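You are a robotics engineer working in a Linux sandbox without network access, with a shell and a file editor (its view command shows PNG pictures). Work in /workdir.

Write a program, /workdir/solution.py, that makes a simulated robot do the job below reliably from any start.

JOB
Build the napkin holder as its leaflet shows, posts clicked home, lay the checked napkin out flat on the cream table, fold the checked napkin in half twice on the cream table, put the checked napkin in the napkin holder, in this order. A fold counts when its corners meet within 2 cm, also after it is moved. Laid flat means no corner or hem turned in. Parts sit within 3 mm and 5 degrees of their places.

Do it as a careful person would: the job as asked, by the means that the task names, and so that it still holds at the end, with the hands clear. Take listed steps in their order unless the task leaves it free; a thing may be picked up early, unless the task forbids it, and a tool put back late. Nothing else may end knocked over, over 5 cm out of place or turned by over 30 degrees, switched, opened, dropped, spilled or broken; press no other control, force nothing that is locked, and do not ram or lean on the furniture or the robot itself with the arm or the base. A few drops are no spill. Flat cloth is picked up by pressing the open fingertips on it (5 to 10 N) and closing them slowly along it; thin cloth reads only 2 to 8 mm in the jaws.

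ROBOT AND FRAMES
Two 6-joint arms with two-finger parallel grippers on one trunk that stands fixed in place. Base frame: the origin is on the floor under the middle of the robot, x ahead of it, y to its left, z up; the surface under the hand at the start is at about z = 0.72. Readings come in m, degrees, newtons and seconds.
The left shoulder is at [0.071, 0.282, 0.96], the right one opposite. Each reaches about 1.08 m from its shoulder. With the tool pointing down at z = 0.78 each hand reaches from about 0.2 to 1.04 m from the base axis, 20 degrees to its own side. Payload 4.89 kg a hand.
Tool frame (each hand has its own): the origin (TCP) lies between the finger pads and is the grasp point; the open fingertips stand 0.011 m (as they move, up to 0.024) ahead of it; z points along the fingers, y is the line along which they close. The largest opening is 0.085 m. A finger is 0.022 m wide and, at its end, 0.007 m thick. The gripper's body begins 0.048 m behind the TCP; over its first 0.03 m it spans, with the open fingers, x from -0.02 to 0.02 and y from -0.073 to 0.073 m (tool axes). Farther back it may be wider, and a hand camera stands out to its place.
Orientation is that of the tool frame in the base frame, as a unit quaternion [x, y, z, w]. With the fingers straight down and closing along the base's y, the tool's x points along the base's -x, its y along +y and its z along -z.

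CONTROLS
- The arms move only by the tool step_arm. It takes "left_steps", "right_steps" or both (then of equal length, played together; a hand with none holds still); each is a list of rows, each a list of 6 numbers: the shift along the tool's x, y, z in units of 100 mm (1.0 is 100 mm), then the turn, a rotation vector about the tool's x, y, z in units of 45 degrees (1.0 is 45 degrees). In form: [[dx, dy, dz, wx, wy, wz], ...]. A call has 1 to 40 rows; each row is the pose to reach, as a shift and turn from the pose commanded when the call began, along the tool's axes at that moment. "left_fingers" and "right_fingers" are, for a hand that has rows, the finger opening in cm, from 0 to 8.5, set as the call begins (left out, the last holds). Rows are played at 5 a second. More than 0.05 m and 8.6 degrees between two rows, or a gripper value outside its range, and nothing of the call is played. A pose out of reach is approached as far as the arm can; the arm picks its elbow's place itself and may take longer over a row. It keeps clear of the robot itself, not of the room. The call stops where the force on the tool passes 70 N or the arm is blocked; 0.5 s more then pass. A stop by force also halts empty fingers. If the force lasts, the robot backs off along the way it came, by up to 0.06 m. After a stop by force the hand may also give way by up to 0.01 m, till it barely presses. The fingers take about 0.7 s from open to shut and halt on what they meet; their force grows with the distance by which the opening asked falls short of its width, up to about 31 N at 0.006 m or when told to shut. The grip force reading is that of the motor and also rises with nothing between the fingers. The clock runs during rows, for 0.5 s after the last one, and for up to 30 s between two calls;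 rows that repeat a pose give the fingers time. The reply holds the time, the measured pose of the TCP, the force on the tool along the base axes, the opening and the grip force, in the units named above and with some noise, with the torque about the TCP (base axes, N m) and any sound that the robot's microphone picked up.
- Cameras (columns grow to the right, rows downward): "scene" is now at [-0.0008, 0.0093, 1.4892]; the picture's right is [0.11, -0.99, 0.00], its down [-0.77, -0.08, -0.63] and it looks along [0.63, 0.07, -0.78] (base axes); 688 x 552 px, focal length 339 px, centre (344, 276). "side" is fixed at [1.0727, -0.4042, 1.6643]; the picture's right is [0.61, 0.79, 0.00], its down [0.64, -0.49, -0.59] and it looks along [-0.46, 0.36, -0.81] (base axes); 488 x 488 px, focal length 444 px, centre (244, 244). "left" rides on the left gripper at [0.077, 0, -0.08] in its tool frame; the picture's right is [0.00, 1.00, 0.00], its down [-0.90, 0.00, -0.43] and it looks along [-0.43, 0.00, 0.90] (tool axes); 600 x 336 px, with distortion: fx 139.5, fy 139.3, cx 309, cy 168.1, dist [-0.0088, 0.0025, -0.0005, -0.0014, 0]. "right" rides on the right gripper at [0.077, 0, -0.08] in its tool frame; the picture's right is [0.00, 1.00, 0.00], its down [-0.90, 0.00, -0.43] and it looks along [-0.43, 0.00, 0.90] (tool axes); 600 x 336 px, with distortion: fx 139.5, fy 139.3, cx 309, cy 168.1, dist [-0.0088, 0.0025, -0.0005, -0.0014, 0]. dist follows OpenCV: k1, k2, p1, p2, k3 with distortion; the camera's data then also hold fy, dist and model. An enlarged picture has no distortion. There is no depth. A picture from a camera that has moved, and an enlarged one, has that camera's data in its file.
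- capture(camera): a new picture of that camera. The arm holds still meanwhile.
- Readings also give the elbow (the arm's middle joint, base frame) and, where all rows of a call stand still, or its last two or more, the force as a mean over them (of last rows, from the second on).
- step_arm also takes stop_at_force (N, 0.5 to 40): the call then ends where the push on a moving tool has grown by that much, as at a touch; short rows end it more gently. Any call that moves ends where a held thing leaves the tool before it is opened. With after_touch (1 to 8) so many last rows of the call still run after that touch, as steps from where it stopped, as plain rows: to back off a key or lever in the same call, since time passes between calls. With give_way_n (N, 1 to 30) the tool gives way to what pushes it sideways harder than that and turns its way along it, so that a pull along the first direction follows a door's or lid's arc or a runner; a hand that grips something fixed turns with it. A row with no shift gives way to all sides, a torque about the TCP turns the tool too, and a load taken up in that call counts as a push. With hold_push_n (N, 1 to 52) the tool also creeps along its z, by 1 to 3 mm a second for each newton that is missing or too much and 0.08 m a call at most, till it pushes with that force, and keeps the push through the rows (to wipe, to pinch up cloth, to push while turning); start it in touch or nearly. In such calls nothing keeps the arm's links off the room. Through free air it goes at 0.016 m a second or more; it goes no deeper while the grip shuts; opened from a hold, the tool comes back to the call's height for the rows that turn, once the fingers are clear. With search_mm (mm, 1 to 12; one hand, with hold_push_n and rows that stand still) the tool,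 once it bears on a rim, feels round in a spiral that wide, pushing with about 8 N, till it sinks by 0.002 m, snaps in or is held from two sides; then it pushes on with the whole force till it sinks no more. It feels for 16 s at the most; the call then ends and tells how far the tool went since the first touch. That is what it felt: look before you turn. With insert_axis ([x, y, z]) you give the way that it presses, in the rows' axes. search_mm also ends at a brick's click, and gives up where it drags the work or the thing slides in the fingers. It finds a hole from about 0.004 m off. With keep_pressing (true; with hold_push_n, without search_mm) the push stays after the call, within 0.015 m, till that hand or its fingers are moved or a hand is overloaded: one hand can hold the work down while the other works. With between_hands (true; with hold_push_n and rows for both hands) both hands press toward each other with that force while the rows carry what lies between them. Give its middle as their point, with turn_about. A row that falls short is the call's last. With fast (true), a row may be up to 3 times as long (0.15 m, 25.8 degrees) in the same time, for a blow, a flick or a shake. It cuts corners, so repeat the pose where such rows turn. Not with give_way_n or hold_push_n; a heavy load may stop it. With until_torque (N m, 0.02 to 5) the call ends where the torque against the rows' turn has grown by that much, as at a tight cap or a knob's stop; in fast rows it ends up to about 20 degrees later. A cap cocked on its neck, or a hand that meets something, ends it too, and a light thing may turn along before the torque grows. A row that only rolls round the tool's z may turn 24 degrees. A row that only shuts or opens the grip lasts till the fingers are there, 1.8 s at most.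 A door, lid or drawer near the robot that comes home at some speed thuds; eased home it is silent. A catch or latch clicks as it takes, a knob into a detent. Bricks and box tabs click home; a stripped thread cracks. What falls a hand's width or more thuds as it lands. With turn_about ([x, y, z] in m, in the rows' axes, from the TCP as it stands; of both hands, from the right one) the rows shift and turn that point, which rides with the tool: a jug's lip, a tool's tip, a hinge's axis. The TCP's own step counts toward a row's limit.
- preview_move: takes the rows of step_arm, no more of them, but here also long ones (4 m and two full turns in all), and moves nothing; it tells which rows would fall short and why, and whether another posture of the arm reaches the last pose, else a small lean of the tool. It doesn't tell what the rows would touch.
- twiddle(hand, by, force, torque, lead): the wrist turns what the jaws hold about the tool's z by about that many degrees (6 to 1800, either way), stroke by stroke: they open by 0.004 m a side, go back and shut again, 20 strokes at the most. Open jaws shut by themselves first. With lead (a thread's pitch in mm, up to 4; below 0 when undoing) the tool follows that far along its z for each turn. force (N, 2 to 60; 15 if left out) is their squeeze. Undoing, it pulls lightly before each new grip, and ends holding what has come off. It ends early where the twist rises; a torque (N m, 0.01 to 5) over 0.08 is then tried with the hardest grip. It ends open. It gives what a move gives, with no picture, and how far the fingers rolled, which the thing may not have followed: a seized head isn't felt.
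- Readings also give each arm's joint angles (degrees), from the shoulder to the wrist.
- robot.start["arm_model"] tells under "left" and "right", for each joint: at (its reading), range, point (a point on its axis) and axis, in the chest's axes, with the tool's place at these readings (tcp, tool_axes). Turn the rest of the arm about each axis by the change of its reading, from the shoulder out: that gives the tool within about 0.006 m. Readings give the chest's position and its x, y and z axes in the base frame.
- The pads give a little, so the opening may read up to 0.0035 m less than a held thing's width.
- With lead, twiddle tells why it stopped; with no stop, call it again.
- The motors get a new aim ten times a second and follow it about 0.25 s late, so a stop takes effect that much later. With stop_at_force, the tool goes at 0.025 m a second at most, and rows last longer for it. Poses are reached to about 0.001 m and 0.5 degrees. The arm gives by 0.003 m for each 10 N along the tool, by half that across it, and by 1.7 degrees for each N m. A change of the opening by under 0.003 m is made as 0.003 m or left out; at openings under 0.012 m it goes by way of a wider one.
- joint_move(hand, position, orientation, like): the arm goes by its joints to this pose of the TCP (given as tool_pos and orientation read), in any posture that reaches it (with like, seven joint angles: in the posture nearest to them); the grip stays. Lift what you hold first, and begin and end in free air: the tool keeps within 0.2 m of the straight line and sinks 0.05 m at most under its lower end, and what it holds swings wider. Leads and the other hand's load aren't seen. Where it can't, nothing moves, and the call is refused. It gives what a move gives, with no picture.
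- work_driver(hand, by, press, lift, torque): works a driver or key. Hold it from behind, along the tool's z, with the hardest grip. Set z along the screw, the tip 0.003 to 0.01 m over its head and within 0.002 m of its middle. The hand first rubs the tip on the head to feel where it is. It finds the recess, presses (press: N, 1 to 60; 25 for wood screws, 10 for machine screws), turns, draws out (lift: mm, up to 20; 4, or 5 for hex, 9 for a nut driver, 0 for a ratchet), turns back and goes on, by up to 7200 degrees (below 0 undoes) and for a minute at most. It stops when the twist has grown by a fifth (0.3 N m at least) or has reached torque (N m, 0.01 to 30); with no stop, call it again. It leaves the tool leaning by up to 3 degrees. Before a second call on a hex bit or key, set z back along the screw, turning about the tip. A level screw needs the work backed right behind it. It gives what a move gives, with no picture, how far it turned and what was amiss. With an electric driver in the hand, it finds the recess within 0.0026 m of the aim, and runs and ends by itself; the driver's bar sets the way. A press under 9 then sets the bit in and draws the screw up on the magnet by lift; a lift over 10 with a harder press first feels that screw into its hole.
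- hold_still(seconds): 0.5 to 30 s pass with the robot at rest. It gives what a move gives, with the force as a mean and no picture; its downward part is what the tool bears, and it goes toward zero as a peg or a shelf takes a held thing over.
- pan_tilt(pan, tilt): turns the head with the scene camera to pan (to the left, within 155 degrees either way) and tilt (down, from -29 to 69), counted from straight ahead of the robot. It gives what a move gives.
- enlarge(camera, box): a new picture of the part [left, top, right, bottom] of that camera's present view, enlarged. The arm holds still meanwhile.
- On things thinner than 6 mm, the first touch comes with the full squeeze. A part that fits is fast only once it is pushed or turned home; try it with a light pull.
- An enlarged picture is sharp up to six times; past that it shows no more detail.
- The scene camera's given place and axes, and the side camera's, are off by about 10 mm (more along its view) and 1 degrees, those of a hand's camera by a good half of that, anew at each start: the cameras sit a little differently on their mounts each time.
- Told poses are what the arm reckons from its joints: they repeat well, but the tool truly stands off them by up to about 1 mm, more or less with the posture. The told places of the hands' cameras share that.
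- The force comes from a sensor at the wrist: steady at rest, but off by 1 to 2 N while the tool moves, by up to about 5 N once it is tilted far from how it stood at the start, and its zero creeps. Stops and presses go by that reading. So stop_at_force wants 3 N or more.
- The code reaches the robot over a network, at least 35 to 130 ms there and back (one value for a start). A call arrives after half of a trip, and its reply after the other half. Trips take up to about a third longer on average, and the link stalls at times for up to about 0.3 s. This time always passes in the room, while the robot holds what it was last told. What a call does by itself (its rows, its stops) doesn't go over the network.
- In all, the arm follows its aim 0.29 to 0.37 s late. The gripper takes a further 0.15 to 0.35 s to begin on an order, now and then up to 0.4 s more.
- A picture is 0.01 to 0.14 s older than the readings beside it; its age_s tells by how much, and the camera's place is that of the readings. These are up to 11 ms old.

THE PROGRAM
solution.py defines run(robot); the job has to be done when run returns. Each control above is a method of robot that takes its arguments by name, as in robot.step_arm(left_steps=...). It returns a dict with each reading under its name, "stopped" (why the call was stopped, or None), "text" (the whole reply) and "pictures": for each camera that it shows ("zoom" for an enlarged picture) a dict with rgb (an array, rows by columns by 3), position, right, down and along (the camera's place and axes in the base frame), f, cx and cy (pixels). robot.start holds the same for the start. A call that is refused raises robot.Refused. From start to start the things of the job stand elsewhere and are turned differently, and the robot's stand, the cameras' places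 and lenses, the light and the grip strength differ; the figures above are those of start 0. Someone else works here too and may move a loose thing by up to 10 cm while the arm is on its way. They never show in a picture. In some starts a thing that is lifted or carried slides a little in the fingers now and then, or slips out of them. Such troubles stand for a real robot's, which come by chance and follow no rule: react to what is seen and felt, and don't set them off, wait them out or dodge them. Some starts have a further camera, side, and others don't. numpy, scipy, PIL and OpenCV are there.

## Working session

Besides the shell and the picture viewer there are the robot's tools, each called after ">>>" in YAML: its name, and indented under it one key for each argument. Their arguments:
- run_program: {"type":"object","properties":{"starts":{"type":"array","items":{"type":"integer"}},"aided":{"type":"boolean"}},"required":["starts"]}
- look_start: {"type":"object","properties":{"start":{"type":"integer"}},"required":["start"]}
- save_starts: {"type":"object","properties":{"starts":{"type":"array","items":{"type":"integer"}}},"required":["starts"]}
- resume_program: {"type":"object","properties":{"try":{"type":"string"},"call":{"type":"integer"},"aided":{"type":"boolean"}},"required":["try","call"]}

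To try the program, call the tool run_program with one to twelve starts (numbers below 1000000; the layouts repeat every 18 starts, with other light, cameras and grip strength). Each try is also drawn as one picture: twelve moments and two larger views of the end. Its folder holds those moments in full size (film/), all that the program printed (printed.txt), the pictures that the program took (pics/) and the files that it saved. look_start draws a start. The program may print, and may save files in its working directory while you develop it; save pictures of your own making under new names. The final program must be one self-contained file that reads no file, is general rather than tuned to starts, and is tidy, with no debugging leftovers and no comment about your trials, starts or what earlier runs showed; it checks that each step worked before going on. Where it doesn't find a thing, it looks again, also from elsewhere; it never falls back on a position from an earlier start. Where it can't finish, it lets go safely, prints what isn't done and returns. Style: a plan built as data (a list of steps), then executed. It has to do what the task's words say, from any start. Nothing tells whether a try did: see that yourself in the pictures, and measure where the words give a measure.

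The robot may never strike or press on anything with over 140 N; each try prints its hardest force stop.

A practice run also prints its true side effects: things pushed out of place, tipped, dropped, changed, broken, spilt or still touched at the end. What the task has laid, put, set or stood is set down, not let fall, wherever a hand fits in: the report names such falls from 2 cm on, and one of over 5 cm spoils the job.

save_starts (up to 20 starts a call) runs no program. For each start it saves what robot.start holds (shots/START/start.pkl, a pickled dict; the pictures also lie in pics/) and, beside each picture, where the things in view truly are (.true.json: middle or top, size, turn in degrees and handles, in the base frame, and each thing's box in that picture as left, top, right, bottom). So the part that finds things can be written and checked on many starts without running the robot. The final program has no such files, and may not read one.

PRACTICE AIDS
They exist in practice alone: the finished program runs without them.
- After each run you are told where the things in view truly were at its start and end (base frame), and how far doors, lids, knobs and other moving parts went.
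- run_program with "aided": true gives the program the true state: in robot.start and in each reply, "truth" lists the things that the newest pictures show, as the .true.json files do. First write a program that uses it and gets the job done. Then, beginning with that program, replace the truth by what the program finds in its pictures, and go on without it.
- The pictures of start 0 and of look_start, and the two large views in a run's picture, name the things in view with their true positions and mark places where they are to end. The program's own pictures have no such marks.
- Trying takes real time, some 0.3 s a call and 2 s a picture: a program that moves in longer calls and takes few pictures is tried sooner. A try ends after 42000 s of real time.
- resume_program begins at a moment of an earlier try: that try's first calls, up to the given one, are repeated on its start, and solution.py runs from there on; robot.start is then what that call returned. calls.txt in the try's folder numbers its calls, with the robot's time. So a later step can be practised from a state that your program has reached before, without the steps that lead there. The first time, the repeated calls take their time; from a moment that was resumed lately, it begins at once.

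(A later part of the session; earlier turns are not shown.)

```bash
cd /workdir && cat src/cloth.py
```

```text
# ---------------------------------------------------------------- a place for the napkin

AHEAD, LEFT = vec(1, 0, 0), vec(0, 1, 0)
SIDES = {"left": 1, "right": -1}


def look_down(bench, middle, distance, half=None):
    """A picture from as straight above the place as either hand's camera can get."""
    options, blocks = [], bench.blocks()
    for hand, yaw, lean in itertools.product(HANDS, (0, 90, -90, 170, -170), range(0, 60, 10)):
        root = bench.rig.arms[hand].root
        axes = turn(direction(heading(middle - root) - 90), lean) @ facing(yaw)
        tool = bench.eyes[hand].aim(middle, distance, axes, 0.07)
        if bench.room(hand, tool, 0.085, blocks) > 0.02:
            options.append((lean + abs(yaw) / 40 + 3 * norm(middle - root), hand, tool))
    if not options:
        raise Trouble("no camera gets over that place")
    _, hand, tool = min(options, key=lambda option: option[0])
    bench.take_over(hand)
    bench.travel(hand, tool, fingers=0.085)
    return bench.eyes[hand].look(None if half is None else area(middle, half, 0))


def map_table(bench):
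    """A plan of the table, and which of its cells are bare or bear only the holder or the napkin."""
    plan = Plan(bench.holder[:3, 3], 0.9, 0.01)
    free = on_holder(bench, plan.grid(), 0.03)
    for y in (-0.35, 0, 0.4):
        view = look_down(bench, at_height(bench.holder[:3, 3] + LEFT * y, TABLE), 0.5)
        maps = colour_maps(view)
        free |= plan.draw(view, maps["table"]) > 0.5
        free |= ndimage.binary_dilation(plan.draw(view, maps["napkin"]) > 0.5, iterations=3)
        dbg(view, 'map')
    return plan, ndimage.binary_closing(free, iterations=2) & (inside(bench.table, plan.grid()) > 0)


def on_holder(bench, points, margin):
    return np.abs(apply(np.linalg.inv(bench.holder), points)[..., :2]).max(-1) < SLAB.half[0] + margin


def strain(bench, spot):
    """How awkward it is for the arms to work on a napkin that is spread out about the spot."""
    total = 0.0
    for hand, side in SIDES.items():
        near, far = (norm(at_height(spot + vec(x, side * SIDE / 2, 0) - bench.rig.arms[hand].root, 0))
                     for x in (-SIDE / 2, SIDE / 2))
        total += (max(0, far - 0.8) / 0.1) ** 2 + (max(0, 0.42 - near) / 0.07) ** 2
    return total + (max(0, 0.52 - spot[0]) / 0.06) ** 2 + (max(0, abs(spot[1]) - 0.12) / 0.1) ** 2


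def make_room(bench):
    """Choose a free spot for the napkin that both hands reach, and slide the holder to the right of it."""
    bench.heap = None
    check_holder(bench)
    plan, free = map_table(bench)
    places, holder = plan.grid(), bench.holder[:3, 3]
    behind = places[~free & (inside(bench.table, places) > 0.04) & (places[..., 0] > bench.back)]
    bench.back_end = behind[:, 1].max(initial=-2.0) + 0.03

    def clear(middle, half):
        low, high = (np.rint(plan.cells(middle + side * vec(*half, 0))).astype(int) for side in (-1, 1))
        return min(low) >= 0 and free[low[0]:high[0] + 1, low[1]:high[1] + 1].mean() > 0.995

    runs = [run for run in np.arange(0, 0.6, 0.01) if clear(holder - LEFT * (run + 0.15), (0.1, 0.03))]
    run = 0.01 * sum(np.isclose(runs, 0.01 * np.arange(len(runs))))
    spots = [spot for spot in places[free] if holder[1] - run < spot[1] - 0.36 and clear(spot, (0.17, 0.21))]
    if not spots:
        raise Trouble("there is no room on the table for the napkin")

    def cost(spot):
        shift = max(0, holder[1] - spot[1] + 0.41)
        return strain(bench, spot) + shift + 40 * max(0, shift - run) + 2 * (not clear(spot, (0.18, 0.24)))

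    bench.spot = min(spots, key=cost)
    shift = min(run, holder[1] - bench.spot[1] + 0.41)
    note('room', bench.spot, 'run', run, 'shift', shift, 'back', bench.back, bench.back_end, 'holder', holder)
    dbg_map(free)
    if shift > 0.02:
        pull_holder(bench, RIGHT_SLAT, -LEFT * shift)


def handy(bench, leeway):
    """The place, within the leeway of the spot, where something smaller than the whole napkin is best reached."""
    return bench.spot + AHEAD * np.clip(min(0.63, bench.back - 0.1) - bench.spot[0], -leeway, leeway)


def see_napkin(bench):
    """The napkin's outline on the table; where it is not all in view, the camera follows it or searches."""
    places = [bench.spot + LEFT * y for y in (0, 0.3, -0.3, -0.6)]
    middle, distance = bench.napkin if bench.napkin is not None else places[1], 0.46

    def allowed(points):
        hidden = (points[..., 0] > bench.back + 0.01) & (points[..., 1] < bench.back_end - 0.03)
        return (inside(bench.table, points) > -0.02) & ~on_holder(bench, points, 0.005) & ~hidden

    for _ in range(6):
        view = look_down(bench, middle, distance, 0.55 * distance)
        napkin, whole = trace(view, middle, allowed)
        dbg_cloth(bench, view, napkin, whole)
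        if whole and norm(napkin.middle - middle) < 0.12:
            bench.napkin = at_height(napkin.middle, TABLE)
            return napkin
        if napkin is None and not places:
            break
        middle = places.pop(0) if napkin is None else at_height(napkin.middle, TABLE)
        distance = min(distance + 0.04, 0.56)
    raise Trouble("the napkin does not show on the table")


# ---------------------------------------------------------------- hands on cloth

def touching(point, axes, opening=0.0):
    """The tool pose whose fingertips stand over the point, with their lowest edge at its height."""
    drop = 0.011 * abs(axes[2, 0]) + (opening / 2 + 0.007) * abs(axes[2, 1])
    return pose(point + UP * drop - axes[:, 2] * tip_reach(opening), axes)


def fingertips(bench, hand):
    return apply(bench.rig.tool(hand), UP * tip_reach(bench.rig.opening(hand)))


def reaching(bench, hand, point, axes, opening=0.0):
    """Like touching, with the tool swung out of these axes as little as the arm needs."""
    arm = bench.rig.arms[hand]
    pivot = direction(heading(point - arm.root) - 90)
    tools = [touching(point, turn(pivot, swing) @ axes, opening) for swing in (0, 10, -10, 20, -20, 30, 40, 50, 60)]
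    return next((tool for tool in tools if arm.margin(tool) > 9), max(tools, key=arm.margin))


def contacts(bench, hand, point, across, yaw, opening):
    """The poses, cheapest first with their cost, that put both fingertips on the table about the point, to close
    along `across`; `yaw` is the turn of the hand that is preferred."""
    found, arm, blocks = [], bench.rig.arms[hand], bench.blocks()[1:]
    for side, tilt in itertools.product((90, -90), (0, 15, -15, 28, -28, 40, -40)):
        axes = facing(heading(across) + side, tilt)
        tool = touching(at_height(point - axes[:, 0] * 0.011 * np.sign(tilt), TABLE), axes, opening)
        if min(bench.room(hand, shifted(tool, shift), 0.06, blocks) for shift in (across * 0.03, -across * 0.03, UP * 0.1)) > 0:
            found.append((abs(tilt) / 20 + (abs(arm.yaw(tool) - yaw) / 100) ** 2 + max(0, 12 - arm.margin(tool)) / 8, tool))
    return sorted(found, key=lambda contact: contact[0])


def apart(bench, tools):
    """The least distance between the two hands and arms in these poses."""
    balls = []
    for hand, tool in tools.items():
        own, joints = hand_balls(0.06), bench.rig.arms[hand].solve(tool)[1]
        links = np.linspace(joints[:-1], joints[1:], 5).reshape(-1, 3)
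        balls.append(np.r_[np.c_[apply(tool, own[:, :3]), own[:, 3]], np.c_[links, np.full(len(links), 0.065)]])
    first, second = balls[0][:, None], balls[1]
    return (np.linalg.norm((first - second)[..., :3], axis=2) - (first + second)[..., 3]).min()


def both_contacts(bench, points, acrosses, opening):
    """The cheapest pair of contacts for the two hands, with their cameras outside, as (cost, tools)."""
    turned = heading(points[0] - points[1]) - 90
    options = [contacts(bench, hand, point, across, turned - 90 * SIDES[hand], opening)[:4]
               for hand, point, across in zip(HANDS, points, acrosses)]
    for left, right in sorted(itertools.product(*options), key=lambda pair: pair[0][0] + pair[1][0]):
        tools = dict(zip(HANDS, (left[1], right[1])))
        if all(apart(bench, {hand: shifted(tools[hand], -across * drag) for hand, across in zip(HANDS, acrosses)}) > 0.012
               for drag in (0, opening / 2)):
            return left[0] + right[0], tools
    return np.inf, None


def hover(bench, tools, opening):
    """Bring one hand or both to 0.1 m over these poses."""
    rig = bench.rig
    if len(tools) == 1:
        bench.take_over(*tools)
    else:
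        across = unit(at_height((tools["left"] - tools["right"])[:3, 3], 0))
        for hand in sorted(HANDS, key=lambda hand: abs(rig.place(hand)[1])):
            waiting = apply(tools[hand], UP * TIP) + across * 0.08 * SIDES[hand] + UP * 0.14
            bench.travel(hand, reaching(bench, hand, waiting, tools[hand][:3, :3]), fingers=opening)
    for hand, tool in tools.items():
        bench.travel(hand, shifted(tool, UP * 0.1), fingers=opening)


def check_unmoved(bench, hand, napkin):
    """Make sure, from close by, that the napkin still lies as it was seen."""
    view, rim = bench.eyes[hand].look(napkin.rim), napkin.rim[::5]
    rim = rim[np.linalg.norm(rim - fingertips(bench, hand), axis=1) < 0.22]
    inward = np.array([unit(napkin.middle - point) for point in rim])
    within, beyond = blueness(view, rim + inward * 0.016), blueness(view, rim - inward * 0.016)
    wrong = np.sum(within < 0.1) + np.sum(beyond > 0.35)
    note('unmoved', wrong, np.isfinite(within).sum())
    if wrong > 0.2 * np.isfinite(within).sum():
        raise Trouble("the napkin is no longer where it was")


def press_on(bench, tools):
    """Lower the fingertips from above these poses till they press on the cloth."""
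    rig = bench.rig
    rig.follow({hand: [shifted(tool, UP * 0.025)] for hand, tool in tools.items()}, speed=0.12)
    rig.follow({hand: [shifted(tool, UP * 0.002)] for hand, tool in tools.items()}, speed=0.025, stop_at_force=6)
    rig.stay(list(tools), 4, hold_push_n=6)


def holding(bench, hand):
    return 0.0007 < bench.rig.opening(hand) < 0.02


def pinch(bench, tools, drags):
    """Pinch the cloth up; while it shuts, each hand moves by its drag."""
    rig = bench.rig
    press_on(bench, tools)
    longest = max(norm(drag) for drag in drags.values())
    rig.follow({hand: [shifted(rig.tool(hand), drags[hand])] for hand in tools}, speed=max(longest / 4, 0.001),
               rest=1, fingers=0, hold_push_n=6)
    note('pinch', [rig.opening(hand) for hand in tools])
    if not all(holding(bench, hand) for hand in tools):
        release(bench, list(tools), 0.06, UP * 0.012, UP * 0.1)
        raise Trouble("the fingers did not catch the cloth")


def release(bench, hands, opening, *shifts):
    """Open the fingers and draw them off the cloth."""
    rig = bench.rig
    rig.stay(hands, 5, fingers=opening)
    rig.follow({hand: [shifted(rig.tool(hand), shift) for shift in shifts] for hand in hands}, speed=0.1)


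def carry(bench, stops, speed):
    """Move the cloth through the stops, each a tool pose by hand."""
    reply = bench.rig.follow({hand: [stop[hand] for stop in stops] for hand in stops[0]}, speed=speed)
    if reply["stopped"] or not all(holding(bench, hand) for hand in stops[0]):
        raise Trouble("the cloth has slipped from the fingers")
    if any(norm(bench.rig.place(hand) - tool[:3, 3]) > 0.012 for hand, tool in stops[-1].items()):
        raise Trouble("the hands did not get there with the cloth")


def leaning(way, degrees):
    """The turn that swings the fingertips back against that way."""
    return turn(direction(heading(way) + 90), degrees)


def abreast(bench, middle, half, bearing, axes, opening=0.0):
    """Poses for hands that hold the cloth at `half` from the middle, on a line of that bearing; `axes` is by hand."""
    flare = (len(axes) - 1) * max(0, 0.095 - half) * 330
    return {hand: reaching(bench, hand, middle + direction(bearing) * half * SIDES[hand],
                           leaning(direction(bearing), flare * SIDES[hand]) @ axes[hand], opening) for hand in axes}


def held_line(bench, hands):
    """The middle, on the table, of what the hands hold, half their distance and the bearing of the line between."""
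    first, last = (at_height(fingertips(bench, hand), TABLE) for hand in (hands[0], hands[-1]))
    return (first + last) / 2, norm(first - last) / 2, heading(first - last)


def put_cloth_down(bench):
    """Lay whatever cloth the hands still hold on the free spot, and let go."""
    rig = bench.rig
    hands = [hand for hand in HANDS if holding(bench, hand)]
    if not hands:
        return
    for hand in set(HANDS) - set(hands):
        rig.nudge(hand, UP * 0.08)
        bench.park(hand)
    middle, half, bearing = held_line(bench, hands)
    axes, height = {hand: facing(rig.arms[hand].yaw(rig.tool(hand))) for hand in hands}, 0.42
    stops = [abreast(bench, place, half, bearing, axes, 0.06) for place in
             (middle + UP * height, bench.spot + vec(-0.12, 0, height), bench.spot + vec(0.08, 0, 0.025))]
    for stop in stops:
        rig.follow({hand: [stop[hand]] for hand in hands}, speed=0.15)
    release(bench, hands, 0.06, UP * 0.12)
    bench.napkin, bench.trail, bench.folds = bench.spot, -AHEAD, 0


# ---------------------------------------------------------------- laying the napkin out flat

BITE = 0.055


def bites(bench, napkin, inset):
    """Where the fingers could pinch a tip of the outline, as (merit, tip, middle of the fingers, way out)."""
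    found = []
    for (tip, out, sharpness), skew in itertools.product(napkin.tips(), (0, 30, -30)):
        point = tip - out * inset
        out = turn(UP, skew) @ out
        point = point - out * BITE / 2
        while inside(bench.table, point + out * BITE / 2) < 0.012 and norm(point - tip) < 0.1:
            point = point - out * 0.005
        if napkin.depth(point - out * (BITE / 2 + 0.005))[0] > 0.004:
            trailing = 0 if bench.trail is None else ramp((tip - napkin.middle) @ bench.trail, -0.1, 0.2)
            found.append((sharpness + trailing + 2 * norm(tip - napkin.middle) - abs(skew) / 150, tip, point, out))
    return sorted(found, key=lambda bite: -bite[0])


def best_pair(bench, napkin, choices):
    """The two bites that most look like the ends of one hem, as (merit, tools, ways out)."""
    pairs, best, hemness = [], (-np.inf, None, None), {}
    for left, right in itertools.permutations(choices[:18], 2):
        chord, key = left[1] - right[1], (*left[1], *right[1])
        if abs(heading(chord) - 90) < 70 and 0.13 < norm(chord) < SIDE + 0.025:
            hemness[key] = hemness.get(key) or napkin.hemness(left[1], right[1])
            pairs.append((left[0] + right[0] + 1.5 * hemness[key] + 3 * norm(chord), left, right))
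    for merit, left, right in sorted(pairs, key=lambda pair: -pair[0]):
        if merit > best[0]:
            cost, tools = both_contacts(bench, (left[2], right[2]), (left[3], right[3]), BITE)
            best = max(best, (merit - 0.15 * cost, tools, dict(zip(HANDS, (left[3], right[3])))), key=lambda b: b[0])
    return best


def spread_with_one_hand(bench, choices):
    """Hang the napkin from one tip, which untangles it, and draw it out across the table."""
    options = [(0.3 * cost - merit, hand, tool, out) for merit, _, point, out in choices[:3] for hand in HANDS
               for cost, tool in contacts(bench, hand, point, out, 0, BITE)[:1]]
    if not options:
        raise Trouble("no hand reaches the napkin")
    _, hand, tool, out = min(options, key=lambda option: option[0])
    dbg_plan('one', {hand: tool})
    hover(bench, {hand: tool}, BITE)
    pinch(bench, {hand: tool}, {hand: -out * BITE / 2})
    way, start = -LEFT * SIDES[hand], held_line(bench, [hand])[0]
    middle = handy(bench, 0.04)
    axes = facing(bench.rig.arms[hand].yaw(tool))
    carry(bench, [{hand: reaching(bench, hand, start + UP * z, axes)} for z in (0.15, 0.3, 0.46)], 0.15)
    carry(bench, [{hand: reaching(bench, hand, middle + way * s + UP * z, facing(0), 0.06)}
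                  for s, z in ((-0.23, 0.46), (-0.23, 0.39), (0.16, 0.04), (0.2, 0.018))], 0.15)
    release(bench, [hand], 0.06, UP * 0.12)
    bench.napkin, bench.trail = middle, -way


def spread_with_both_hands(bench, tools, outs):
    """Hang the napkin taut between the hands and draw it onto the table, away from the robot."""
    rig, spot = bench.rig, bench.spot
    dbg_plan('two', tools)
    hover(bench, tools, BITE)
    pinch(bench, tools, {hand: -outs[hand] * BITE / 2 for hand in HANDS})
    start, half, bearing = held_line(bench, HANDS)
    yaws = {hand: rig.arms[hand].yaw(tools[hand]) for hand in HANDS}
    end = spot + AHEAD * 0.105
    hang = vec(max(end[0] - 0.4, 0.22), end[1], TABLE)
    above = vec(max(hang[0], spot[0] - 0.1), end[1], TABLE)

    def lifted(share, z):
        axes = {hand: facing(yaw + share * (-90 * SIDES[hand] - yaw)) for hand, yaw in yaws.items()}
        return abreast(bench, start + share * (above - start) + UP * z, half, bearing + share * (90 - bearing), axes)

    carry(bench, [lifted(0, 0.06), lifted(0.3, 0.2), lifted(0.65, 0.33), lifted(1, 0.41)], 0.15)
    rig.follow({hand: [shifted(rig.tool(hand), LEFT * side * max(0.17 - half, 0.01))] for hand, side in SIDES.items()},
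               speed=0.025, stop_at_force=3)
    half = max(half, held_line(bench, HANDS)[1] - 0.004)
    note('span', round(2 * half, 3))
    way = ((0, 0.41, 90), (0, 0.32, 90), (0.25, 0.25, 85), (0.5, 0.175, 75), (0.7, 0.115, 65), (0.9, 0.05, 55), (1, 0.008, 45))
    carry(bench, [abreast(bench, hang + share * (end - hang) + UP * z, half, 90,
                          {hand: facing(-yaw * side) for hand, side in SIDES.items()}, 0.06 * share) for share, z, yaw in way], 0.15)
    release(bench, HANDS, 0.06, UP * 0.12)
    bench.napkin, bench.trail = spot, -AHEAD


def spread(bench, napkin, first):
    """Take the napkin up by its tips and lay it out anew; it takes deeper bites where the fingers miss."""
    choices = bites(bench, napkin, 0.02 if first else 0.013)
    _, tools, outs = (0, None, None) if first else best_pair(bench, napkin, choices)
    if tools is None:
        spread_with_one_hand(bench, choices)
    else:
        spread_with_both_hands(bench, tools, outs)


def sweep(bench, napkin, gap, point, out):
    """Smooth the cloth out to the point: one fingertip holds it down while the other strokes outward."""
    rig, narrow, wide = bench.rig, 0.014, 0.084
    point = point + (napkin.corners.mean(0) - point - out * (out @ (napkin.corners.mean(0) - point))) * 0.06
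    farthest = np.clip(2 * gap + 0.012, 0.068, 0.17)
    for back in np.linspace(farthest, 0.068, 1 + int(np.ceil((farthest - 0.075) / 0.05))):
        start = point - out * (back - narrow / 2)
        options = [(cost + 2 * (rig.place(hand)[2] > TABLE + 0.2), hand, tool) for hand in HANDS
                   for cost, tool in contacts(bench, hand, start + out * 0.02, out, rig.arms[hand].yaw(rig.tool(hand)), narrow)[:1]]
        if not options:
            return
        _, hand, tool = min(options, key=lambda option: option[0])
        tool = shifted(tool, -out * 0.02)
        dbg_plan('sweep', {hand: tool})
        bench.take_over(hand)
        bench.travel(hand, shifted(tool, UP * 0.06), fingers=narrow)
        press_on(bench, {hand: tool})
        rig.nudge(hand, out * (wide - narrow) / 2, speed=0.015, fingers=wide, hold_push_n=6)
        rig.nudge(hand, UP * 0.06, speed=0.12)


def smooth(bench, napkin):
    """Sweep out what is turned in on top, for as long as that helps; the corners are always swept."""
    swept = False
    for _ in range(4):
        if not napkin.roughly_square or napkin.flat and swept:
            break
        gaps, chosen = napkin.gaps(), []
        for gap in sorted(gaps, key=lambda gap: -gap[0]):
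            if gap[0] > 0.009 and all(norm(gap[1] - other[1]) > 0.1 for other in chosen):
                chosen.append(gap)
        if not swept:
            chosen += [gap for gap in gaps[:4] if all(norm(gap[1] - other[1]) > 0.02 for other in chosen)]
        for gap in sorted(chosen, key=lambda gap: gap[1][1] < napkin.middle[1]):
            sweep(bench, napkin, *gap)
        before, napkin, swept = napkin, see_napkin(bench), True
        if napkin.share < before.share + 0.004 and not before.flat:
            break
    return napkin


def lay_flat(bench):
    """Spread and smooth the napkin, round by round, till its whole square shows."""
    bench.folds, napkin = 0, see_napkin(bench)
    for _ in range(12):
        napkin = smooth(bench, napkin)
        if napkin.flat and inside(bench.table, napkin.rim).min() > 0 and fold_line(bench, napkin) is not None:
            return
        try:
            spread(bench, napkin, bench.trail is None)
        except Trouble as trouble:
            note('TROUBLE', trouble)
            put_cloth_down(bench)
        napkin = see_napkin(bench)
    raise Trouble("the napkin does not come flat")


# ---------------------------------------------------------------- folding it and putting it away

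FOLD_BITE = 0.06


def fold_line(bench, napkin):
    """Poses for the two hands near the ends of the napkin's middle line, or None."""
    corners = napkin.corners
    k = int(np.argmax((corners + np.roll(corners, -1, 0))[:, 1]))
    hems = [(corners[(k + i) % 4], corners[(k + i + 1) % 4]) for i in (0, 2)]
    ends = [(first + second) / 2 for first, second in hems]
    inward = unit(ends[1] - ends[0]) * 0.03
    return both_contacts(bench, (ends[0] + inward, ends[1] - inward), [unit(b - a) for a, b in hems], FOLD_BITE)[1]


def fold(bench, napkin, tools, middle, way):
    """Pinch up the napkin's middle line, so that its halves hang together, and lay it down that way about `middle`."""
    rig, hands = bench.rig, list(tools)
    dbg_plan('fold', tools)
    hover(bench, tools, FOLD_BITE)
    check_unmoved(bench, hands[0], napkin)
    pinch(bench, tools, {hand: np.zeros(3) for hand in hands})
    bench.folds = -1
    start, half, bearing = held_line(bench, hands)
    yaws = {hand: rig.arms[hand].yaw(tools[hand]) for hand in hands}
    carry(bench, [abreast(bench, start + UP * 0.19, half, bearing, {hand: facing(yaw) for hand, yaw in yaws.items()})], 0.12)
    axes = {hand: facing(yaw + wrap(heading(way) + 90 - yaw, 180)) for hand, yaw in yaws.items()}
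    carry(bench, [abreast(bench, middle + way * s + UP * z, half, 90, {hand: leaning(way, lean) @ axes[hand] for hand in hands})
                  for s, z, lean in ((-0.11, 0.19, 0), (-0.11, 0.16, 0), (-0.09, 0.125, 0), (0.02, 0.028, 20), (0.05, 0.008, 35))], 0.1)
    release(bench, hands, 0.02, way * 0.035 + UP * 0.02, way * 0.05 + UP * 0.1)
    bench.napkin, bench.trail = middle, -way


def fold_once(bench):
    napkin = see_napkin(bench)
    tools = fold_line(bench, napkin) if napkin.flat else None
    if tools is None:
        bench.folds = -1
        raise Trouble("the napkin no longer lies flat within reach")
    fold(bench, napkin, tools, handy(bench, 0.06) + AHEAD * 0.02, -AHEAD)
    if not see_napkin(bench).measures(SIDE, SIDE / 2):
        raise Trouble("the halves do not meet")
    bench.folds = 1


def fold_again(bench):
    napkin = see_napkin(bench)
    middle, long, _ = napkin.box()
    options = contacts(bench, "right", middle, unit(long), 0, FOLD_BITE) if napkin.measures(SIDE, SIDE / 2) else []
    if not options:
        bench.folds = -1
        raise Trouble("the napkin no longer lies folded within reach")
    fold(bench, napkin, {"right": options[0][1]}, handy(bench, 0.06), -LEFT)
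    if not see_napkin(bench).measures(SIDE / 2, SIDE / 2):
        raise Trouble("the quarters do not meet")
    bench.folds = 2


def scoop(bench, napkin):
    """Take the folded napkin by its last fold, with one finger slid underneath so that all layers are held."""
    rig, opening = bench.rig, 0.04
    middle, *sides = napkin.box()
    side = max(sides, key=lambda side: abs(side[1]))
    out = -unit(side) * np.sign(side[1])
    edge = napkin.rim[np.argmin(np.linalg.norm(napkin.rim - middle - out * norm(side) / 2, axis=1))]
    axes = leaning(out, 48) @ facing(heading(out) + 90)
    low = axes[:, 1] * -np.sign(axes[2, 1])

    def lower_finger(outside, height):
        point = at_height(edge + out * outside, TABLE + height)
        return pose(point - low * (opening / 2 + 0.007) - axes[:, 2] * tip_reach(opening), axes)

    if bench.room("right", lower_finger(0.03, 0.002), opening, bench.blocks()[1:]) < 0:
        bench.folds = -1
        raise Trouble("the hand can't get under the napkin's fold")
    hover(bench, {"right": lower_finger(0.03, 0)}, opening)
    check_unmoved(bench, "right", napkin)
    rig.move("right", lower_finger(0.03, 0.008), speed=0.1)
    rig.nudge("right", -UP * 0.015, speed=0.02, stop_at_force=3)
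    height = rig.place("right")[2] - lower_finger(0, 0)[2, 3] + 0.001
    rig.move("right", lower_finger(-0.014, height), speed=0.03)
    rig.stay("right", 4, fingers=0)
    note('scoop', round(height * 1000, 1), rig.opening("right"))
    if not holding(bench, "right"):
        release(bench, ["right"], opening, out * 0.04 + UP * 0.01, out * 0.04 + UP * 0.1)
        raise Trouble("the fingers did not catch the fold")
    return out


def see_into_holder(bench):
    """The outline of the napkin in the holder, or None."""
    view = look_down(bench, bench.holder[:3, 3], 0.36, 0.17)
    napkin, _ = trace(view, bench.holder[:3, 3], lambda points: on_holder(bench, points, 0.08), PLATE_TOP + 0.008)
    dbg_cloth(bench, view, napkin, True)
    return napkin


def put_away(bench):
    """Carry the folded napkin over to the holder and lay it in."""
    check_holder(bench, "right")
    napkin = see_napkin(bench)
    if not napkin.measures(SIDE / 2, SIDE / 2):
        bench.folds = -1
        raise Trouble("the napkin no longer lies folded")
    out = scoop(bench, napkin)
    bench.folds = -1

    def stops(origin, way, steps):
        return [{"right": reaching(bench, "right", origin + way * s + UP * z, leaning(way, lean) @ facing(heading(way) + 90))}
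                for s, z, lean in steps]

    carry(bench, stops(held_line(bench, ["right"])[0], out, ((-0.03, 0.06, 35), (-0.11, 0.19, 0), (-0.11, 0.25, 0))), 0.1)
    way = -bench.holder[:3, 1]
    carry(bench, stops(bench.holder[:3, 3], way, ((-0.075, 0.24, 0), (-0.075, 0.155, 0), (-0.06, 0.125, 0),
                                                  (0.04, 0.04, 15), (0.063, 0.018, 22))), 0.1)
    release(bench, ["right"], 0.02, way * 0.018 + UP * 0.045, way * 0.018 + UP * 0.12)
    napkin = see_into_holder(bench)
    if napkin is None or not on_holder(bench, napkin.rim, -0.018).all():
        raise Trouble("the napkin does not lie in the holder")
```

```bash
cd /workdir && cat src/bench.py src/outline.py
```

```text
# ---------------------------------------------------------------- the work place and the ways through it

def block(middle, half, axes=None):
    return pose(middle, axes), np.asarray(half, float)


def block_of(shape, frame):
    return frame @ pose(shape.middle), shape.half


def room_around(balls, blocks):
    """The least distance between balls, rows of (middle, radius), and blocks."""
    frames, halves = np.array([b[0] for b in blocks]), np.array([b[1] for b in blocks])
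    beyond = np.abs((balls[:, :3] - frames[:, None, :3, 3]) @ frames[:, :3, :3]) - halves[:, None]
    return float((np.linalg.norm(np.maximum(beyond, 0), axis=2) + np.minimum(beyond.max(2), 0) - balls[:, 3]).min())


@functools.cache
def hand_balls(opening):
    """Balls that fill the hand and its camera; the larger ones are oversized to keep them farther off."""
    tip, y = tip_reach(opening), opening / 2
    half = [(x, y + 0.0035, tip - z, 0.0035) for x in (-0.008, 0, 0.008) for z in (0.003, 0.011)]
    half += [(x, y + 0.007, tip - z, 0.007) for x in (-0.004, 0.004) for z in (0.021, 0.033)]
    half += [(0, y + 0.016, tip - 0.052, 0.016), (0, 0.045 + opening / 8, -0.064, 0.024), (0, 0.015, -0.068, 0.024)]
    middle = [(0, 0, -0.105, 0.048), (0, 0, -0.15, 0.052), (0, 0, -0.2, 0.055), (0.083, 0, -0.09, 0.027)]
    return np.array(half + [(x, -y, z, r) for x, y, z, r in half] + middle)


class Part:
    def __init__(self, shape, frame):
        self.shape, self.frame = shape, frame

    @property
    def place(self):
        return self.frame[:3, 3]


class Load:
    """A part in a hand: `frame` is its frame in the tool's, `origin` where it was taken from."""

    def __init__(self, part, hand, grip, frame):
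        self.shape, self.origin, self.hand, self.grip, self.frame = part.shape, part.frame, hand, grip, frame

    def tool(self, frame):
        """The tool pose that puts the part in that frame."""
        return frame @ np.linalg.inv(self.frame)


class Bench:
    """What is known of the table and the things on it; moves the hands past them."""

    def __init__(self, robot):
        self.rig = Rig(robot)
        self.eyes = {hand: Eye(self.rig, hand) for hand in HANDS}
        self.holder = self.table = self.heap = self.load = None
        self.back, self.back_end = 2.0, 2.0
        self.spot = self.napkin = None
        self.folds, self.trail = 0, None
        self.fitted, self.loose, self.clicked = {}, [], set()

    def things(self, skip=None):
        """The plate and the parts, as (shape, frame)."""
        if self.holder is None:
            return []
        return ([(PLATE, self.holder)] + [(shape, self.holder @ SEATS[seat]) for seat, shape in self.fitted.items()]
                + [(part.shape, part.frame) for part in self.loose if part is not skip])

    def blocks(self, skip=None):
        """All that the hands have to miss: table, trunk, whatever stands behind the work, and the things."""
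        lean = turn((0, 1, 0), 30)
        blocks = [block((1, 0, TABLE - 1), (2, 2, 1)), block((-0.2, 0, 0.5), (0.3, 0.5, 0.58)),
                  block(vec(self.back, self.back_end - 2, TABLE) + lean[:, 0], (1, 2, 0.33), lean)]
        blocks += [block_of(SLAB if shape is PLATE else shape, frame) for shape, frame in self.things(skip)]
        if self.holder is not None:
            blocks += [(self.holder @ pose(peg), vec(0.004, 0.004, 0.009)) for peg in PEGS]
        return blocks + ([] if self.heap is None else [self.heap])

    def room(self, hand, tool, opening, blocks, loaded=False):
        """The least distance of hand and wrist from the blocks; below 0 also where the arm can't take the pose."""
        arm = self.rig.arms[hand]
        if arm.margin(tool) < 4:
            return -1.0
        balls = hand_balls(round(opening, 3)).copy()
        if loaded and self.load is not None and self.load.hand == hand:
            balls = np.r_[balls, np.c_[apply(self.load.frame, self.load.shape.corners), np.full(8, 0.005)]]
        balls[:, :3] = apply(tool, balls[:, :3])
        other_arm = block(arm.root * (1, -1, 1) + (0.09, 0, 0.24), (0.13, 0.14, 0.35))
        return room_around(np.r_[balls, np.c_[arm.solve(tool)[1][2:], np.full(3, 0.075)]], blocks + [other_arm])

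    def passable(self, hand, stops, blocks):
        for begin, end in zip(stops, stops[1:]):
            between, angle = self.rig.arms[hand].line(begin, end)
            count = 2 + int(max(norm(end[:3, 3] - begin[:3, 3]) / 0.04, angle / 8))
            if min(self.room(hand, between(k / count), 0.06, blocks, True) for k in range(1, count)) < 0:
                return False
        return True

    def travel(self, hand, goal, fingers=None, speed=0.24):
        """Up, across and down to the goal, by the lowest way that is free."""
        here, blocks, root = self.rig.tool(hand), self.blocks(), self.rig.arms[hand].root
        for height, drawn_in in itertools.product((0.83, 0.92, 1.05), (False, True)):
            stops = [shifted(frame, UP * max(0, height - frame[2, 3])) for frame in (here, goal)]
            if drawn_in:
                out = heading(stops[0][:3, 3] + stops[1][:3, 3] - 2 * root)
                yaw = sum(self.rig.arms[hand].yaw(frame) for frame in stops) / 2
                stops.insert(1, pose(at_height(root + direction(out) * 0.5, height + 0.05), facing(yaw)))
            if self.passable(hand, stops, blocks):
                break
        else:
            raise Trouble(f"no free way for the {hand} hand")
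        stops = [b for a, b in zip([here] + stops, stops + [goal]) if not np.allclose(a, b)]
        reply = self.rig.move(hand, *stops or [goal], fingers=fingers, speed=speed)
        if reply["stopped"] or norm(self.rig.place(hand) - goal[:3, 3]) > 0.01:
            raise Trouble(f"the {hand} hand did not get there: {reply['stopped']}")

    def park(self, hand):
        side = 1 if hand == "left" else -1
        spot = vec(0.33, side * 0.75, 1.08)
        if norm(self.rig.place(hand) - spot) > 0.05:
            self.travel(hand, pose(spot, facing(side * 20)))

    def take_over(self, hand):
        """Get the other arm out of this one's way."""
        self.park(HANDS[hand == "left"])

    def viewpoint(self, hand, target, distance, yaw=0.0):
        """A pose from which the hand's camera sees the target from as straight above as the arm allows."""
        out, blocks = heading(target - self.rig.arms[hand].root), self.blocks()
        for lean in (-10, 0, 10, 20, 30, 40, 50):
            tool = self.eyes[hand].aim(target, distance, turn(direction(out - 90), lean) @ facing(yaw))
            if self.room(hand, tool, 0.085, blocks) > 0.02:
                return tool
        return None

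    def view(self, hand, points, distance, yaw=0.0):
        """Go and look at the points from above."""
        tool = self.viewpoint(hand, np.mean(points, axis=0), distance, yaw)
        if tool is None:
            raise Trouble(f"the {hand} hand's camera can't get there")
        self.take_over(hand)
        self.travel(hand, tool, fingers=0.085)
        return self.eyes[hand].look(points)

    def nearer_hand(self, place):
        return min(HANDS, key=lambda hand: abs(norm(at_height(place - self.rig.arms[hand].root, 0)) - 0.5))

    def supports(self, middle, half, cell):
        """Points of a grid about `middle` on the table or on the plate."""
        places = Plan(middle, half, cell).grid().reshape(-1, 3)
        places = places[inside(self.table, places) > -0.01]
        on_plate = np.abs(apply(np.linalg.inv(self.holder), places)[:, :2]).max(1) < SLAB.half[0]
        places[on_plate, 2] = self.holder[2, 3]
        return places


def area(middle, half, height=0.05):
    """The corners of a box that stands on the table."""
    return at_height(middle, TABLE + height / 2) + SIGNS * (half, half, height / 2)


# ---------------------------------------------------------------- grips and regrips

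SEATS = {("post", k): pose(PEGS[k] + UP * POST.half[2]) for k in range(4)}
SEATS |= {("slat", k): pose((PEGS[k] + PEGS[(k + 1) % 4]) / 2 + UP * 0.028, turn(UP, 90 * k)) for k in range(4)}
LEFT_SLAT, NEAR_SLAT, RIGHT_SLAT, FAR_SLAT = (("slat", k) for k in range(4))
SYMMETRIES = {POST: [pose((0, 0, 0), turn(UP, 90 * k)) for k in range(4)],
              SLAT: [np.diag([a, b, a * b, 1.0]) for a in (1, -1) for b in (1, -1)]}


class Grip:
    """A tool pose in a part's frame, as deep as the fingertips can go and stay within the part's outline."""

    def __init__(self, shape, closing, angle, shift=0.0, spare=0.003):
        y = np.eye(3)[closing]
        z = turn(y, angle) @ np.eye(3)[3 - closing]
        x, point = np.cross(y, z), vec(shift, 0, 0)
        ahead = np.abs(z) > 0.1
        depth = ((shape.half - spare - point * np.sign(z) - 0.011 * np.abs(x))[ahead] / np.abs(z[ahead])).min()
        self.frame = pose(point + z * (min(depth, 0.018) - TIP), np.column_stack([x, y, z]))
        self.width, self.centred = 2 * shape.half[closing], shift == 0
        self.cost = 12 * abs(shift) + 40 * (spare - 0.003)
        ends = apply(np.linalg.inv(self.frame), shape.corners) - (0.077, 0, -0.08)
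        self.cost += 0.6 * (np.degrees(np.arctan2(ends[:, 0], ends[:, 2])).max() > 21)


GRIPS = {POST: [Grip(POST, 1, quarter + angle) for quarter in (0, 90, 180, 270) for angle in (0, 20, 33, 45, 57, 70)],
         SLAT: [Grip(SLAT, 1, angle, shift, spare) for angle in (-40, -20, 0, 20, 40)
                for shift in (0, -0.03, 0.03, -0.06, 0.06) for spare in (0.006, 0.016)]}
PLAY = 0.011


def backed(tool, shape):
    """Where a hand waits and looks before it goes to that pose."""
    return shifted(tool, UP * (0.04 if shape is POST else 0.06) - tool[:3, 2] * 0.05)


def holds(bench, shape, frame, blocks, hands=HANDS):
    """The ways to hold a part that rests in that frame: (hand, grip) -> (cost, tool pose)."""
    found = {}
    for symmetry, grip in itertools.product(SYMMETRIES[shape], GRIPS[shape]):
        tool = frame @ symmetry @ grip.frame
        if abs(tool[2, 1]) > 0.3 or tool[2, 2] > -0.5:
            continue
        for hand in hands:
            arm, opening = bench.rig.arms[hand], grip.width + PLAY
            margin = arm.margin(shifted(tool, UP * 0.1))
            if margin < 6 or bench.room(hand, tool, opening, blocks) < 0.001 or arm.margin(backed(tool, shape)) < 6:
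                continue
            cost = (grip.cost + 1 + tool[2, 2] + max(0, 25 - margin) / 25 + 0.3 * (hand == "left")
                    + max(0, 0.012 - bench.room(hand, tool, opening, blocks[1:])) * 80)
            if cost < found.get((hand, grip), (np.inf,))[0]:
                found[hand, grip] = cost, tool
    return found


def best_leg(first, second):
    """The cheapest way to hold a part at both ends of a carry, as (cost, hand, grip, pick pose, put pose)."""
    legs = [(1 + first[key][0] + second[key][0], *key, first[key][1], second[key][1]) for key in first if key in second]
    return min(legs, key=lambda leg: leg[0], default=(np.inf,) + (None,) * 4)


def rests(bench, part, blocks):
    """Free frames in which the part could be put down for a new grip."""
    reach = norm(part.shape.half) + 0.03
    free = [place for place in bench.supports(bench.holder[:3, 3], 0.5, 0.05)
            if inside(bench.table, place) > reach and room_around(np.r_[place + UP * (reach + 0.002), reach][None], blocks) > 0
            and room_around(np.r_[place + UP * 0.013, reach][None], blocks[1:3] + blocks[4:]) > 0
            and abs(np.abs(apply(np.linalg.inv(bench.holder), place)[:2]).max() - SLAB.half[0]) > reach]
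    spots = []
    for place in sorted(free, key=lambda place: norm(place - part.place) + norm(place - bench.holder[:3, 3])):
        if len(spots) < 5 and all(norm(place - spot) > 0.12 for spot in spots):
            spots.append(place)
    kinds = [(np.eye(3), yaw) for yaw in range(0, 90 if part.shape is POST else 180, 30)]
    kinds += [(LYING, yaw) for yaw in range(0, 360, 30) if part.shape is POST]
    return [resting(part.shape, turn(UP, yaw) @ axes, spot) for spot in spots for axes, yaw in kinds]


def route(bench, part, goal):
    """The cheapest way to get the part to the goal, with up to two regrips: its cost, its first leg and
    whether that leg ends at the goal."""
    blocks = bench.blocks(skip=part)
    start, end = holds(bench, part.shape, part.frame, blocks), holds(bench, part.shape, goal, blocks)
    direct = best_leg(start, end)
    options = [(direct[0], direct, True)]
    if start and end and direct[0] > 4:
        stops = [holds(bench, part.shape, frame, blocks) for frame in rests(bench, part, blocks)]
        lasts = [best_leg(stop, end)[0] for stop in stops]
        for stop, last in zip(stops, lasts):
            first = best_leg(start, stop)
            if first[0] < np.inf:
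                last = min([last] + [best_leg(stop, other)[0] + more for other, more in zip(stops, lasts) if more < last])
                options.append((first[0] + last, first, False))
    return min(options, key=lambda option: option[0])


# ---------------------------------------------------------------- the napkin's outline

SIDE, CHECK = 0.331, 0.083
Mark = collections.namedtuple("Mark", "place out corner")


class Outline:
    """The napkin as it lies, seen from above: `mask` and `stripes` are maps on the plan."""

    def __init__(self, plan, mask, stripes):
        contours, _ = cv2.findContours(mask.astype(np.uint8), cv2.RETR_EXTERNAL, cv2.CHAIN_APPROX_NONE)
        rim = ndimage.gaussian_filter1d(plan.places(max(contours, key=len)[:, 0, ::-1]), 1.0, axis=0, mode="wrap")
        along = np.cumsum(np.linalg.norm(rim - np.roll(rim, 1, 0), axis=1))
        self.rim = np.column_stack([np.interp(np.arange(along[0], along[-1], 0.002), along, v) for v in rim.T])
        self.plan, self.mask, self.stripes = plan, mask, stripes & mask
        self.middle = plan.places(np.argwhere(mask).mean(0))
        self.share = mask.sum() * plan.cell ** 2 / SIDE ** 2
        self.depths = (ndimage.distance_transform_edt(mask) - ndimage.distance_transform_edt(~mask)) * plan.cell

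    def depth(self, points):
        """How far the points lie inside the outline."""
        return ndimage.map_coordinates(self.depths, self.plan.cells(np.atleast_2d(points)).T, order=1, mode="nearest")

    def tips(self):
        """The outline's sharp points, as (place, way out, sharpness from 0 to 1)."""
        before, after = (np.roll(self.rim, shift, 0) - self.rim for shift in (18, -18))
        angles = np.abs(wrap(np.degrees(np.arctan2(before[:, 1], before[:, 0]) - np.arctan2(after[:, 1], after[:, 0]))))
        sharp = (angles == ndimage.minimum_filter1d(angles, 21, mode="wrap")) & (angles < 150)
        sharp &= self.depth(self.rim + (before + after) / 2) > 0
        return [(self.rim[k], -unit(unit(before[k]) + unit(after[k])), float(ramp(angles[k], 150, 100)))
                for k in np.flatnonzero(sharp)]

    def crossings(self):
        """Where two stripes cross, each with the four ways in which the stripes lead off, in turn."""
        stripes, angles = cv2.GaussianBlur(self.stripes.astype(np.float32), (0, 0), 0.8), np.arange(0, 180, 6)
        runs = []
        for angle in angles:
            kernel = np.zeros((27, 27), np.float32)
            np.add.at(kernel, tuple(np.rint(13 + np.outer(direction(angle)[:2], np.linspace(-13, 13, 53))).astype(int)), 1 / 53)
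            runs.append(cv2.filter2D(stripes, -1, kernel))
        pairs = list(itertools.product(range(15), range(11, 20)))
        both = functools.reduce(np.maximum, (np.minimum(runs[k], runs[(k + j) % 30]) for k, j in pairs))
        found = []
        for cell in np.argwhere((both > 0.6) & (both == ndimage.maximum_filter(both, 15))):
            here = ndimage.gaussian_filter1d([run[tuple(cell)] for run in runs], 1, mode="wrap")
            k, j = max(pairs, key=lambda pair: here[pair[0]] * here[sum(pair) % 30])
            found.append((self.plan.places(cell), [direction(6 * k + 6 * j * (n % 2) + 180 * (n // 2)) for n in range(4)]))
        return found

    def hem_point(self, crossing, way):
        """The end of the stripe that leads off that way, if it meets the rim one check farther on, as at a hem."""
        steps = np.arange(0, CHECK + 0.014, 0.002)
        rays = [crossing + np.outer(steps, turn(UP, skew) @ way) for skew in range(-12, 13, 3)]
        shown = [self.stripes[tuple(np.rint(self.plan.cells(ray[5:33])).astype(int).T)].mean() for ray in rays]
        ray = rays[int(np.argmax(ndimage.gaussian_filter1d(shown, 1)))]
        outside = np.flatnonzero(self.depth(ray) < 0)
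        return ray[outside[0]] if max(shown) > 0.7 and len(outside) and steps[outside[0]] > CHECK - 0.012 else None

    def marks(self):
        """The true corners and the points of true hems that lie on the rim."""
        found = []
        for crossing, ways in self.crossings():
            ends = [self.hem_point(crossing, way) for way in ways]
            for end, following in zip(ends, ends[1:] + ends[:1]):
                if end is not None:
                    found.append(Mark(end, unit(end - crossing), False))
                    if following is not None:
                        found.append(Mark(end + following - crossing, unit(end + following - 2 * crossing), True))
        return found

    def band(self, angle):
        """The middle of the napkin along that heading if its hems ran across it, and how well the stripes agree."""
        normal = direction(angle)
        rim = (self.rim - self.middle) @ normal
        stripes = (self.plan.places(np.argwhere(self.stripes)) - self.middle) @ normal
        spare = (SIDE - np.ptp(rim)) / 2
        middles = (rim.max() + rim.min()) / 2 + np.linspace(-1, 1, 41) * max(spare, 0)

        def near(values, line):
            return np.exp(-((values - middles[:, None] - line) / 0.005) ** 2).sum(1)

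        scores = sum(near(stripes, k * CHECK) for k in (-1, 0, 1)) + sum(near(rim, k * SIDE / 2) for k in (-1, 1))
        return scores.max() * ramp(spare, -0.02, -0.003), angle, middles[scores.argmax()]

    def corners(self):
        """Where the four corners would be, in turn, if nothing were turned in."""
        first = max(self.band(angle) for angle in np.arange(0, 180, 1.5))
        first = max(self.band(first[1] + angle) for angle in np.arange(-1, 1.1, 0.5))
        second = max(self.band(first[1] + 90 + angle) for angle in np.arange(-8, 8.1, 0.5))
        normals = np.array([direction(first[1]), direction(second[1]), UP])
        return np.array([self.middle + np.linalg.solve(normals, (first[2] + a * SIDE / 2, second[2] + b * SIDE / 2, 0))
                         for a, b in ((1, 1), (-1, 1), (-1, -1), (1, -1))])

    def gaps(self):
        """Points along the hems' proper places, corners first, as (distance from the cloth, point, way out)."""
        centre, found = self.corners.mean(0), []
        for share, (corner, following) in itertools.product(np.arange(8) / 8, zip(self.corners, np.roll(self.corners, -1, 0))):
            point = corner + share * (following - corner)
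            out = unit((corner + following) / 2 - centre) if share else unit(corner - centre)
            nearest = self.rim[np.linalg.norm(self.rim - point, axis=1).argmin()]
            found.append((-self.depth(point)[0], point, unit(out * 0.008 + point - nearest)))
        return found

    @property
    def roughly_square(self):
        return self.share > 0.72 and inside(self.corners, self.rim).min() > -0.022

    @property
    def flat(self):
        return self.share > 0.95 and max(gap for gap, _, _ in self.gaps()) < 0.012

    def box(self):
        """The middle of the smallest rectangle around the outline and its two sides as vectors, the longer first."""
        corners = self.plan.places(cv2.boxPoints(cv2.minAreaRect(self.plan.cells(self.rim).astype(np.float32))))
        return corners.mean(0), *sorted((corners[1] - corners[0], corners[2] - corners[1]), key=norm, reverse=True)

    def measures(self, length, width):
        """Is it a rectangle of about that size?"""
        _, long, short = self.box()
        return (-0.022 < norm(long) - length < 0.02 and -0.022 < norm(short) - width < 0.02
                and self.share * SIDE ** 2 > 0.85 * norm(long) * norm(short))


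def blueness(view, points):
    """How much bluer than the table the points look; NaN where they are out of the picture or behind the fingers."""
    red, _, blue = untinted(view)
    rays = (points - view.place) @ view.fingers[0][1][:3, :3]
    return np.where(-rays[..., 0] < 0.65 * rays[..., 2], view.sample(view.project(points), blue - red), np.nan)


def trace(view, middle, allowed, height=TABLE):
    """The napkin's outline, or None, and whether all of it shows. `allowed` tells at which points it may lie."""
    plan = Plan(middle, 0.45, 0.002, height + 0.003)
    places = plan.grid()
    blue = blueness(view, places)
    shown = np.isfinite(blue)
    blue = np.where(shown & allowed(places), blue, 0)
    core = ndimage.binary_opening(blue > 0.42, iterations=2)
    labels, count = ndimage.label(ndimage.binary_dilation(core, iterations=5))
    if not count:
        return None, False
    near = labels == 1 + ndimage.sum(core, labels, range(1, count + 1)).argmax()
    mask = ndimage.binary_fill_holes(ndimage.binary_closing(near & (blue > 0.15), iterations=2))
    mask = ndimage.binary_opening(mask)
    if mask.sum() * plan.cell ** 2 < 0.004:
        return None, False
    red = plan.draw(view, view.logs[..., 0])
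    stripes = cv2.morphologyEx(np.nan_to_num(red), cv2.MORPH_TOPHAT, np.ones((7, 7))) > 0.25
    return Outline(plan, mask, stripes), bool(ndimage.binary_erosion(shown, iterations=3)[mask].all())
```

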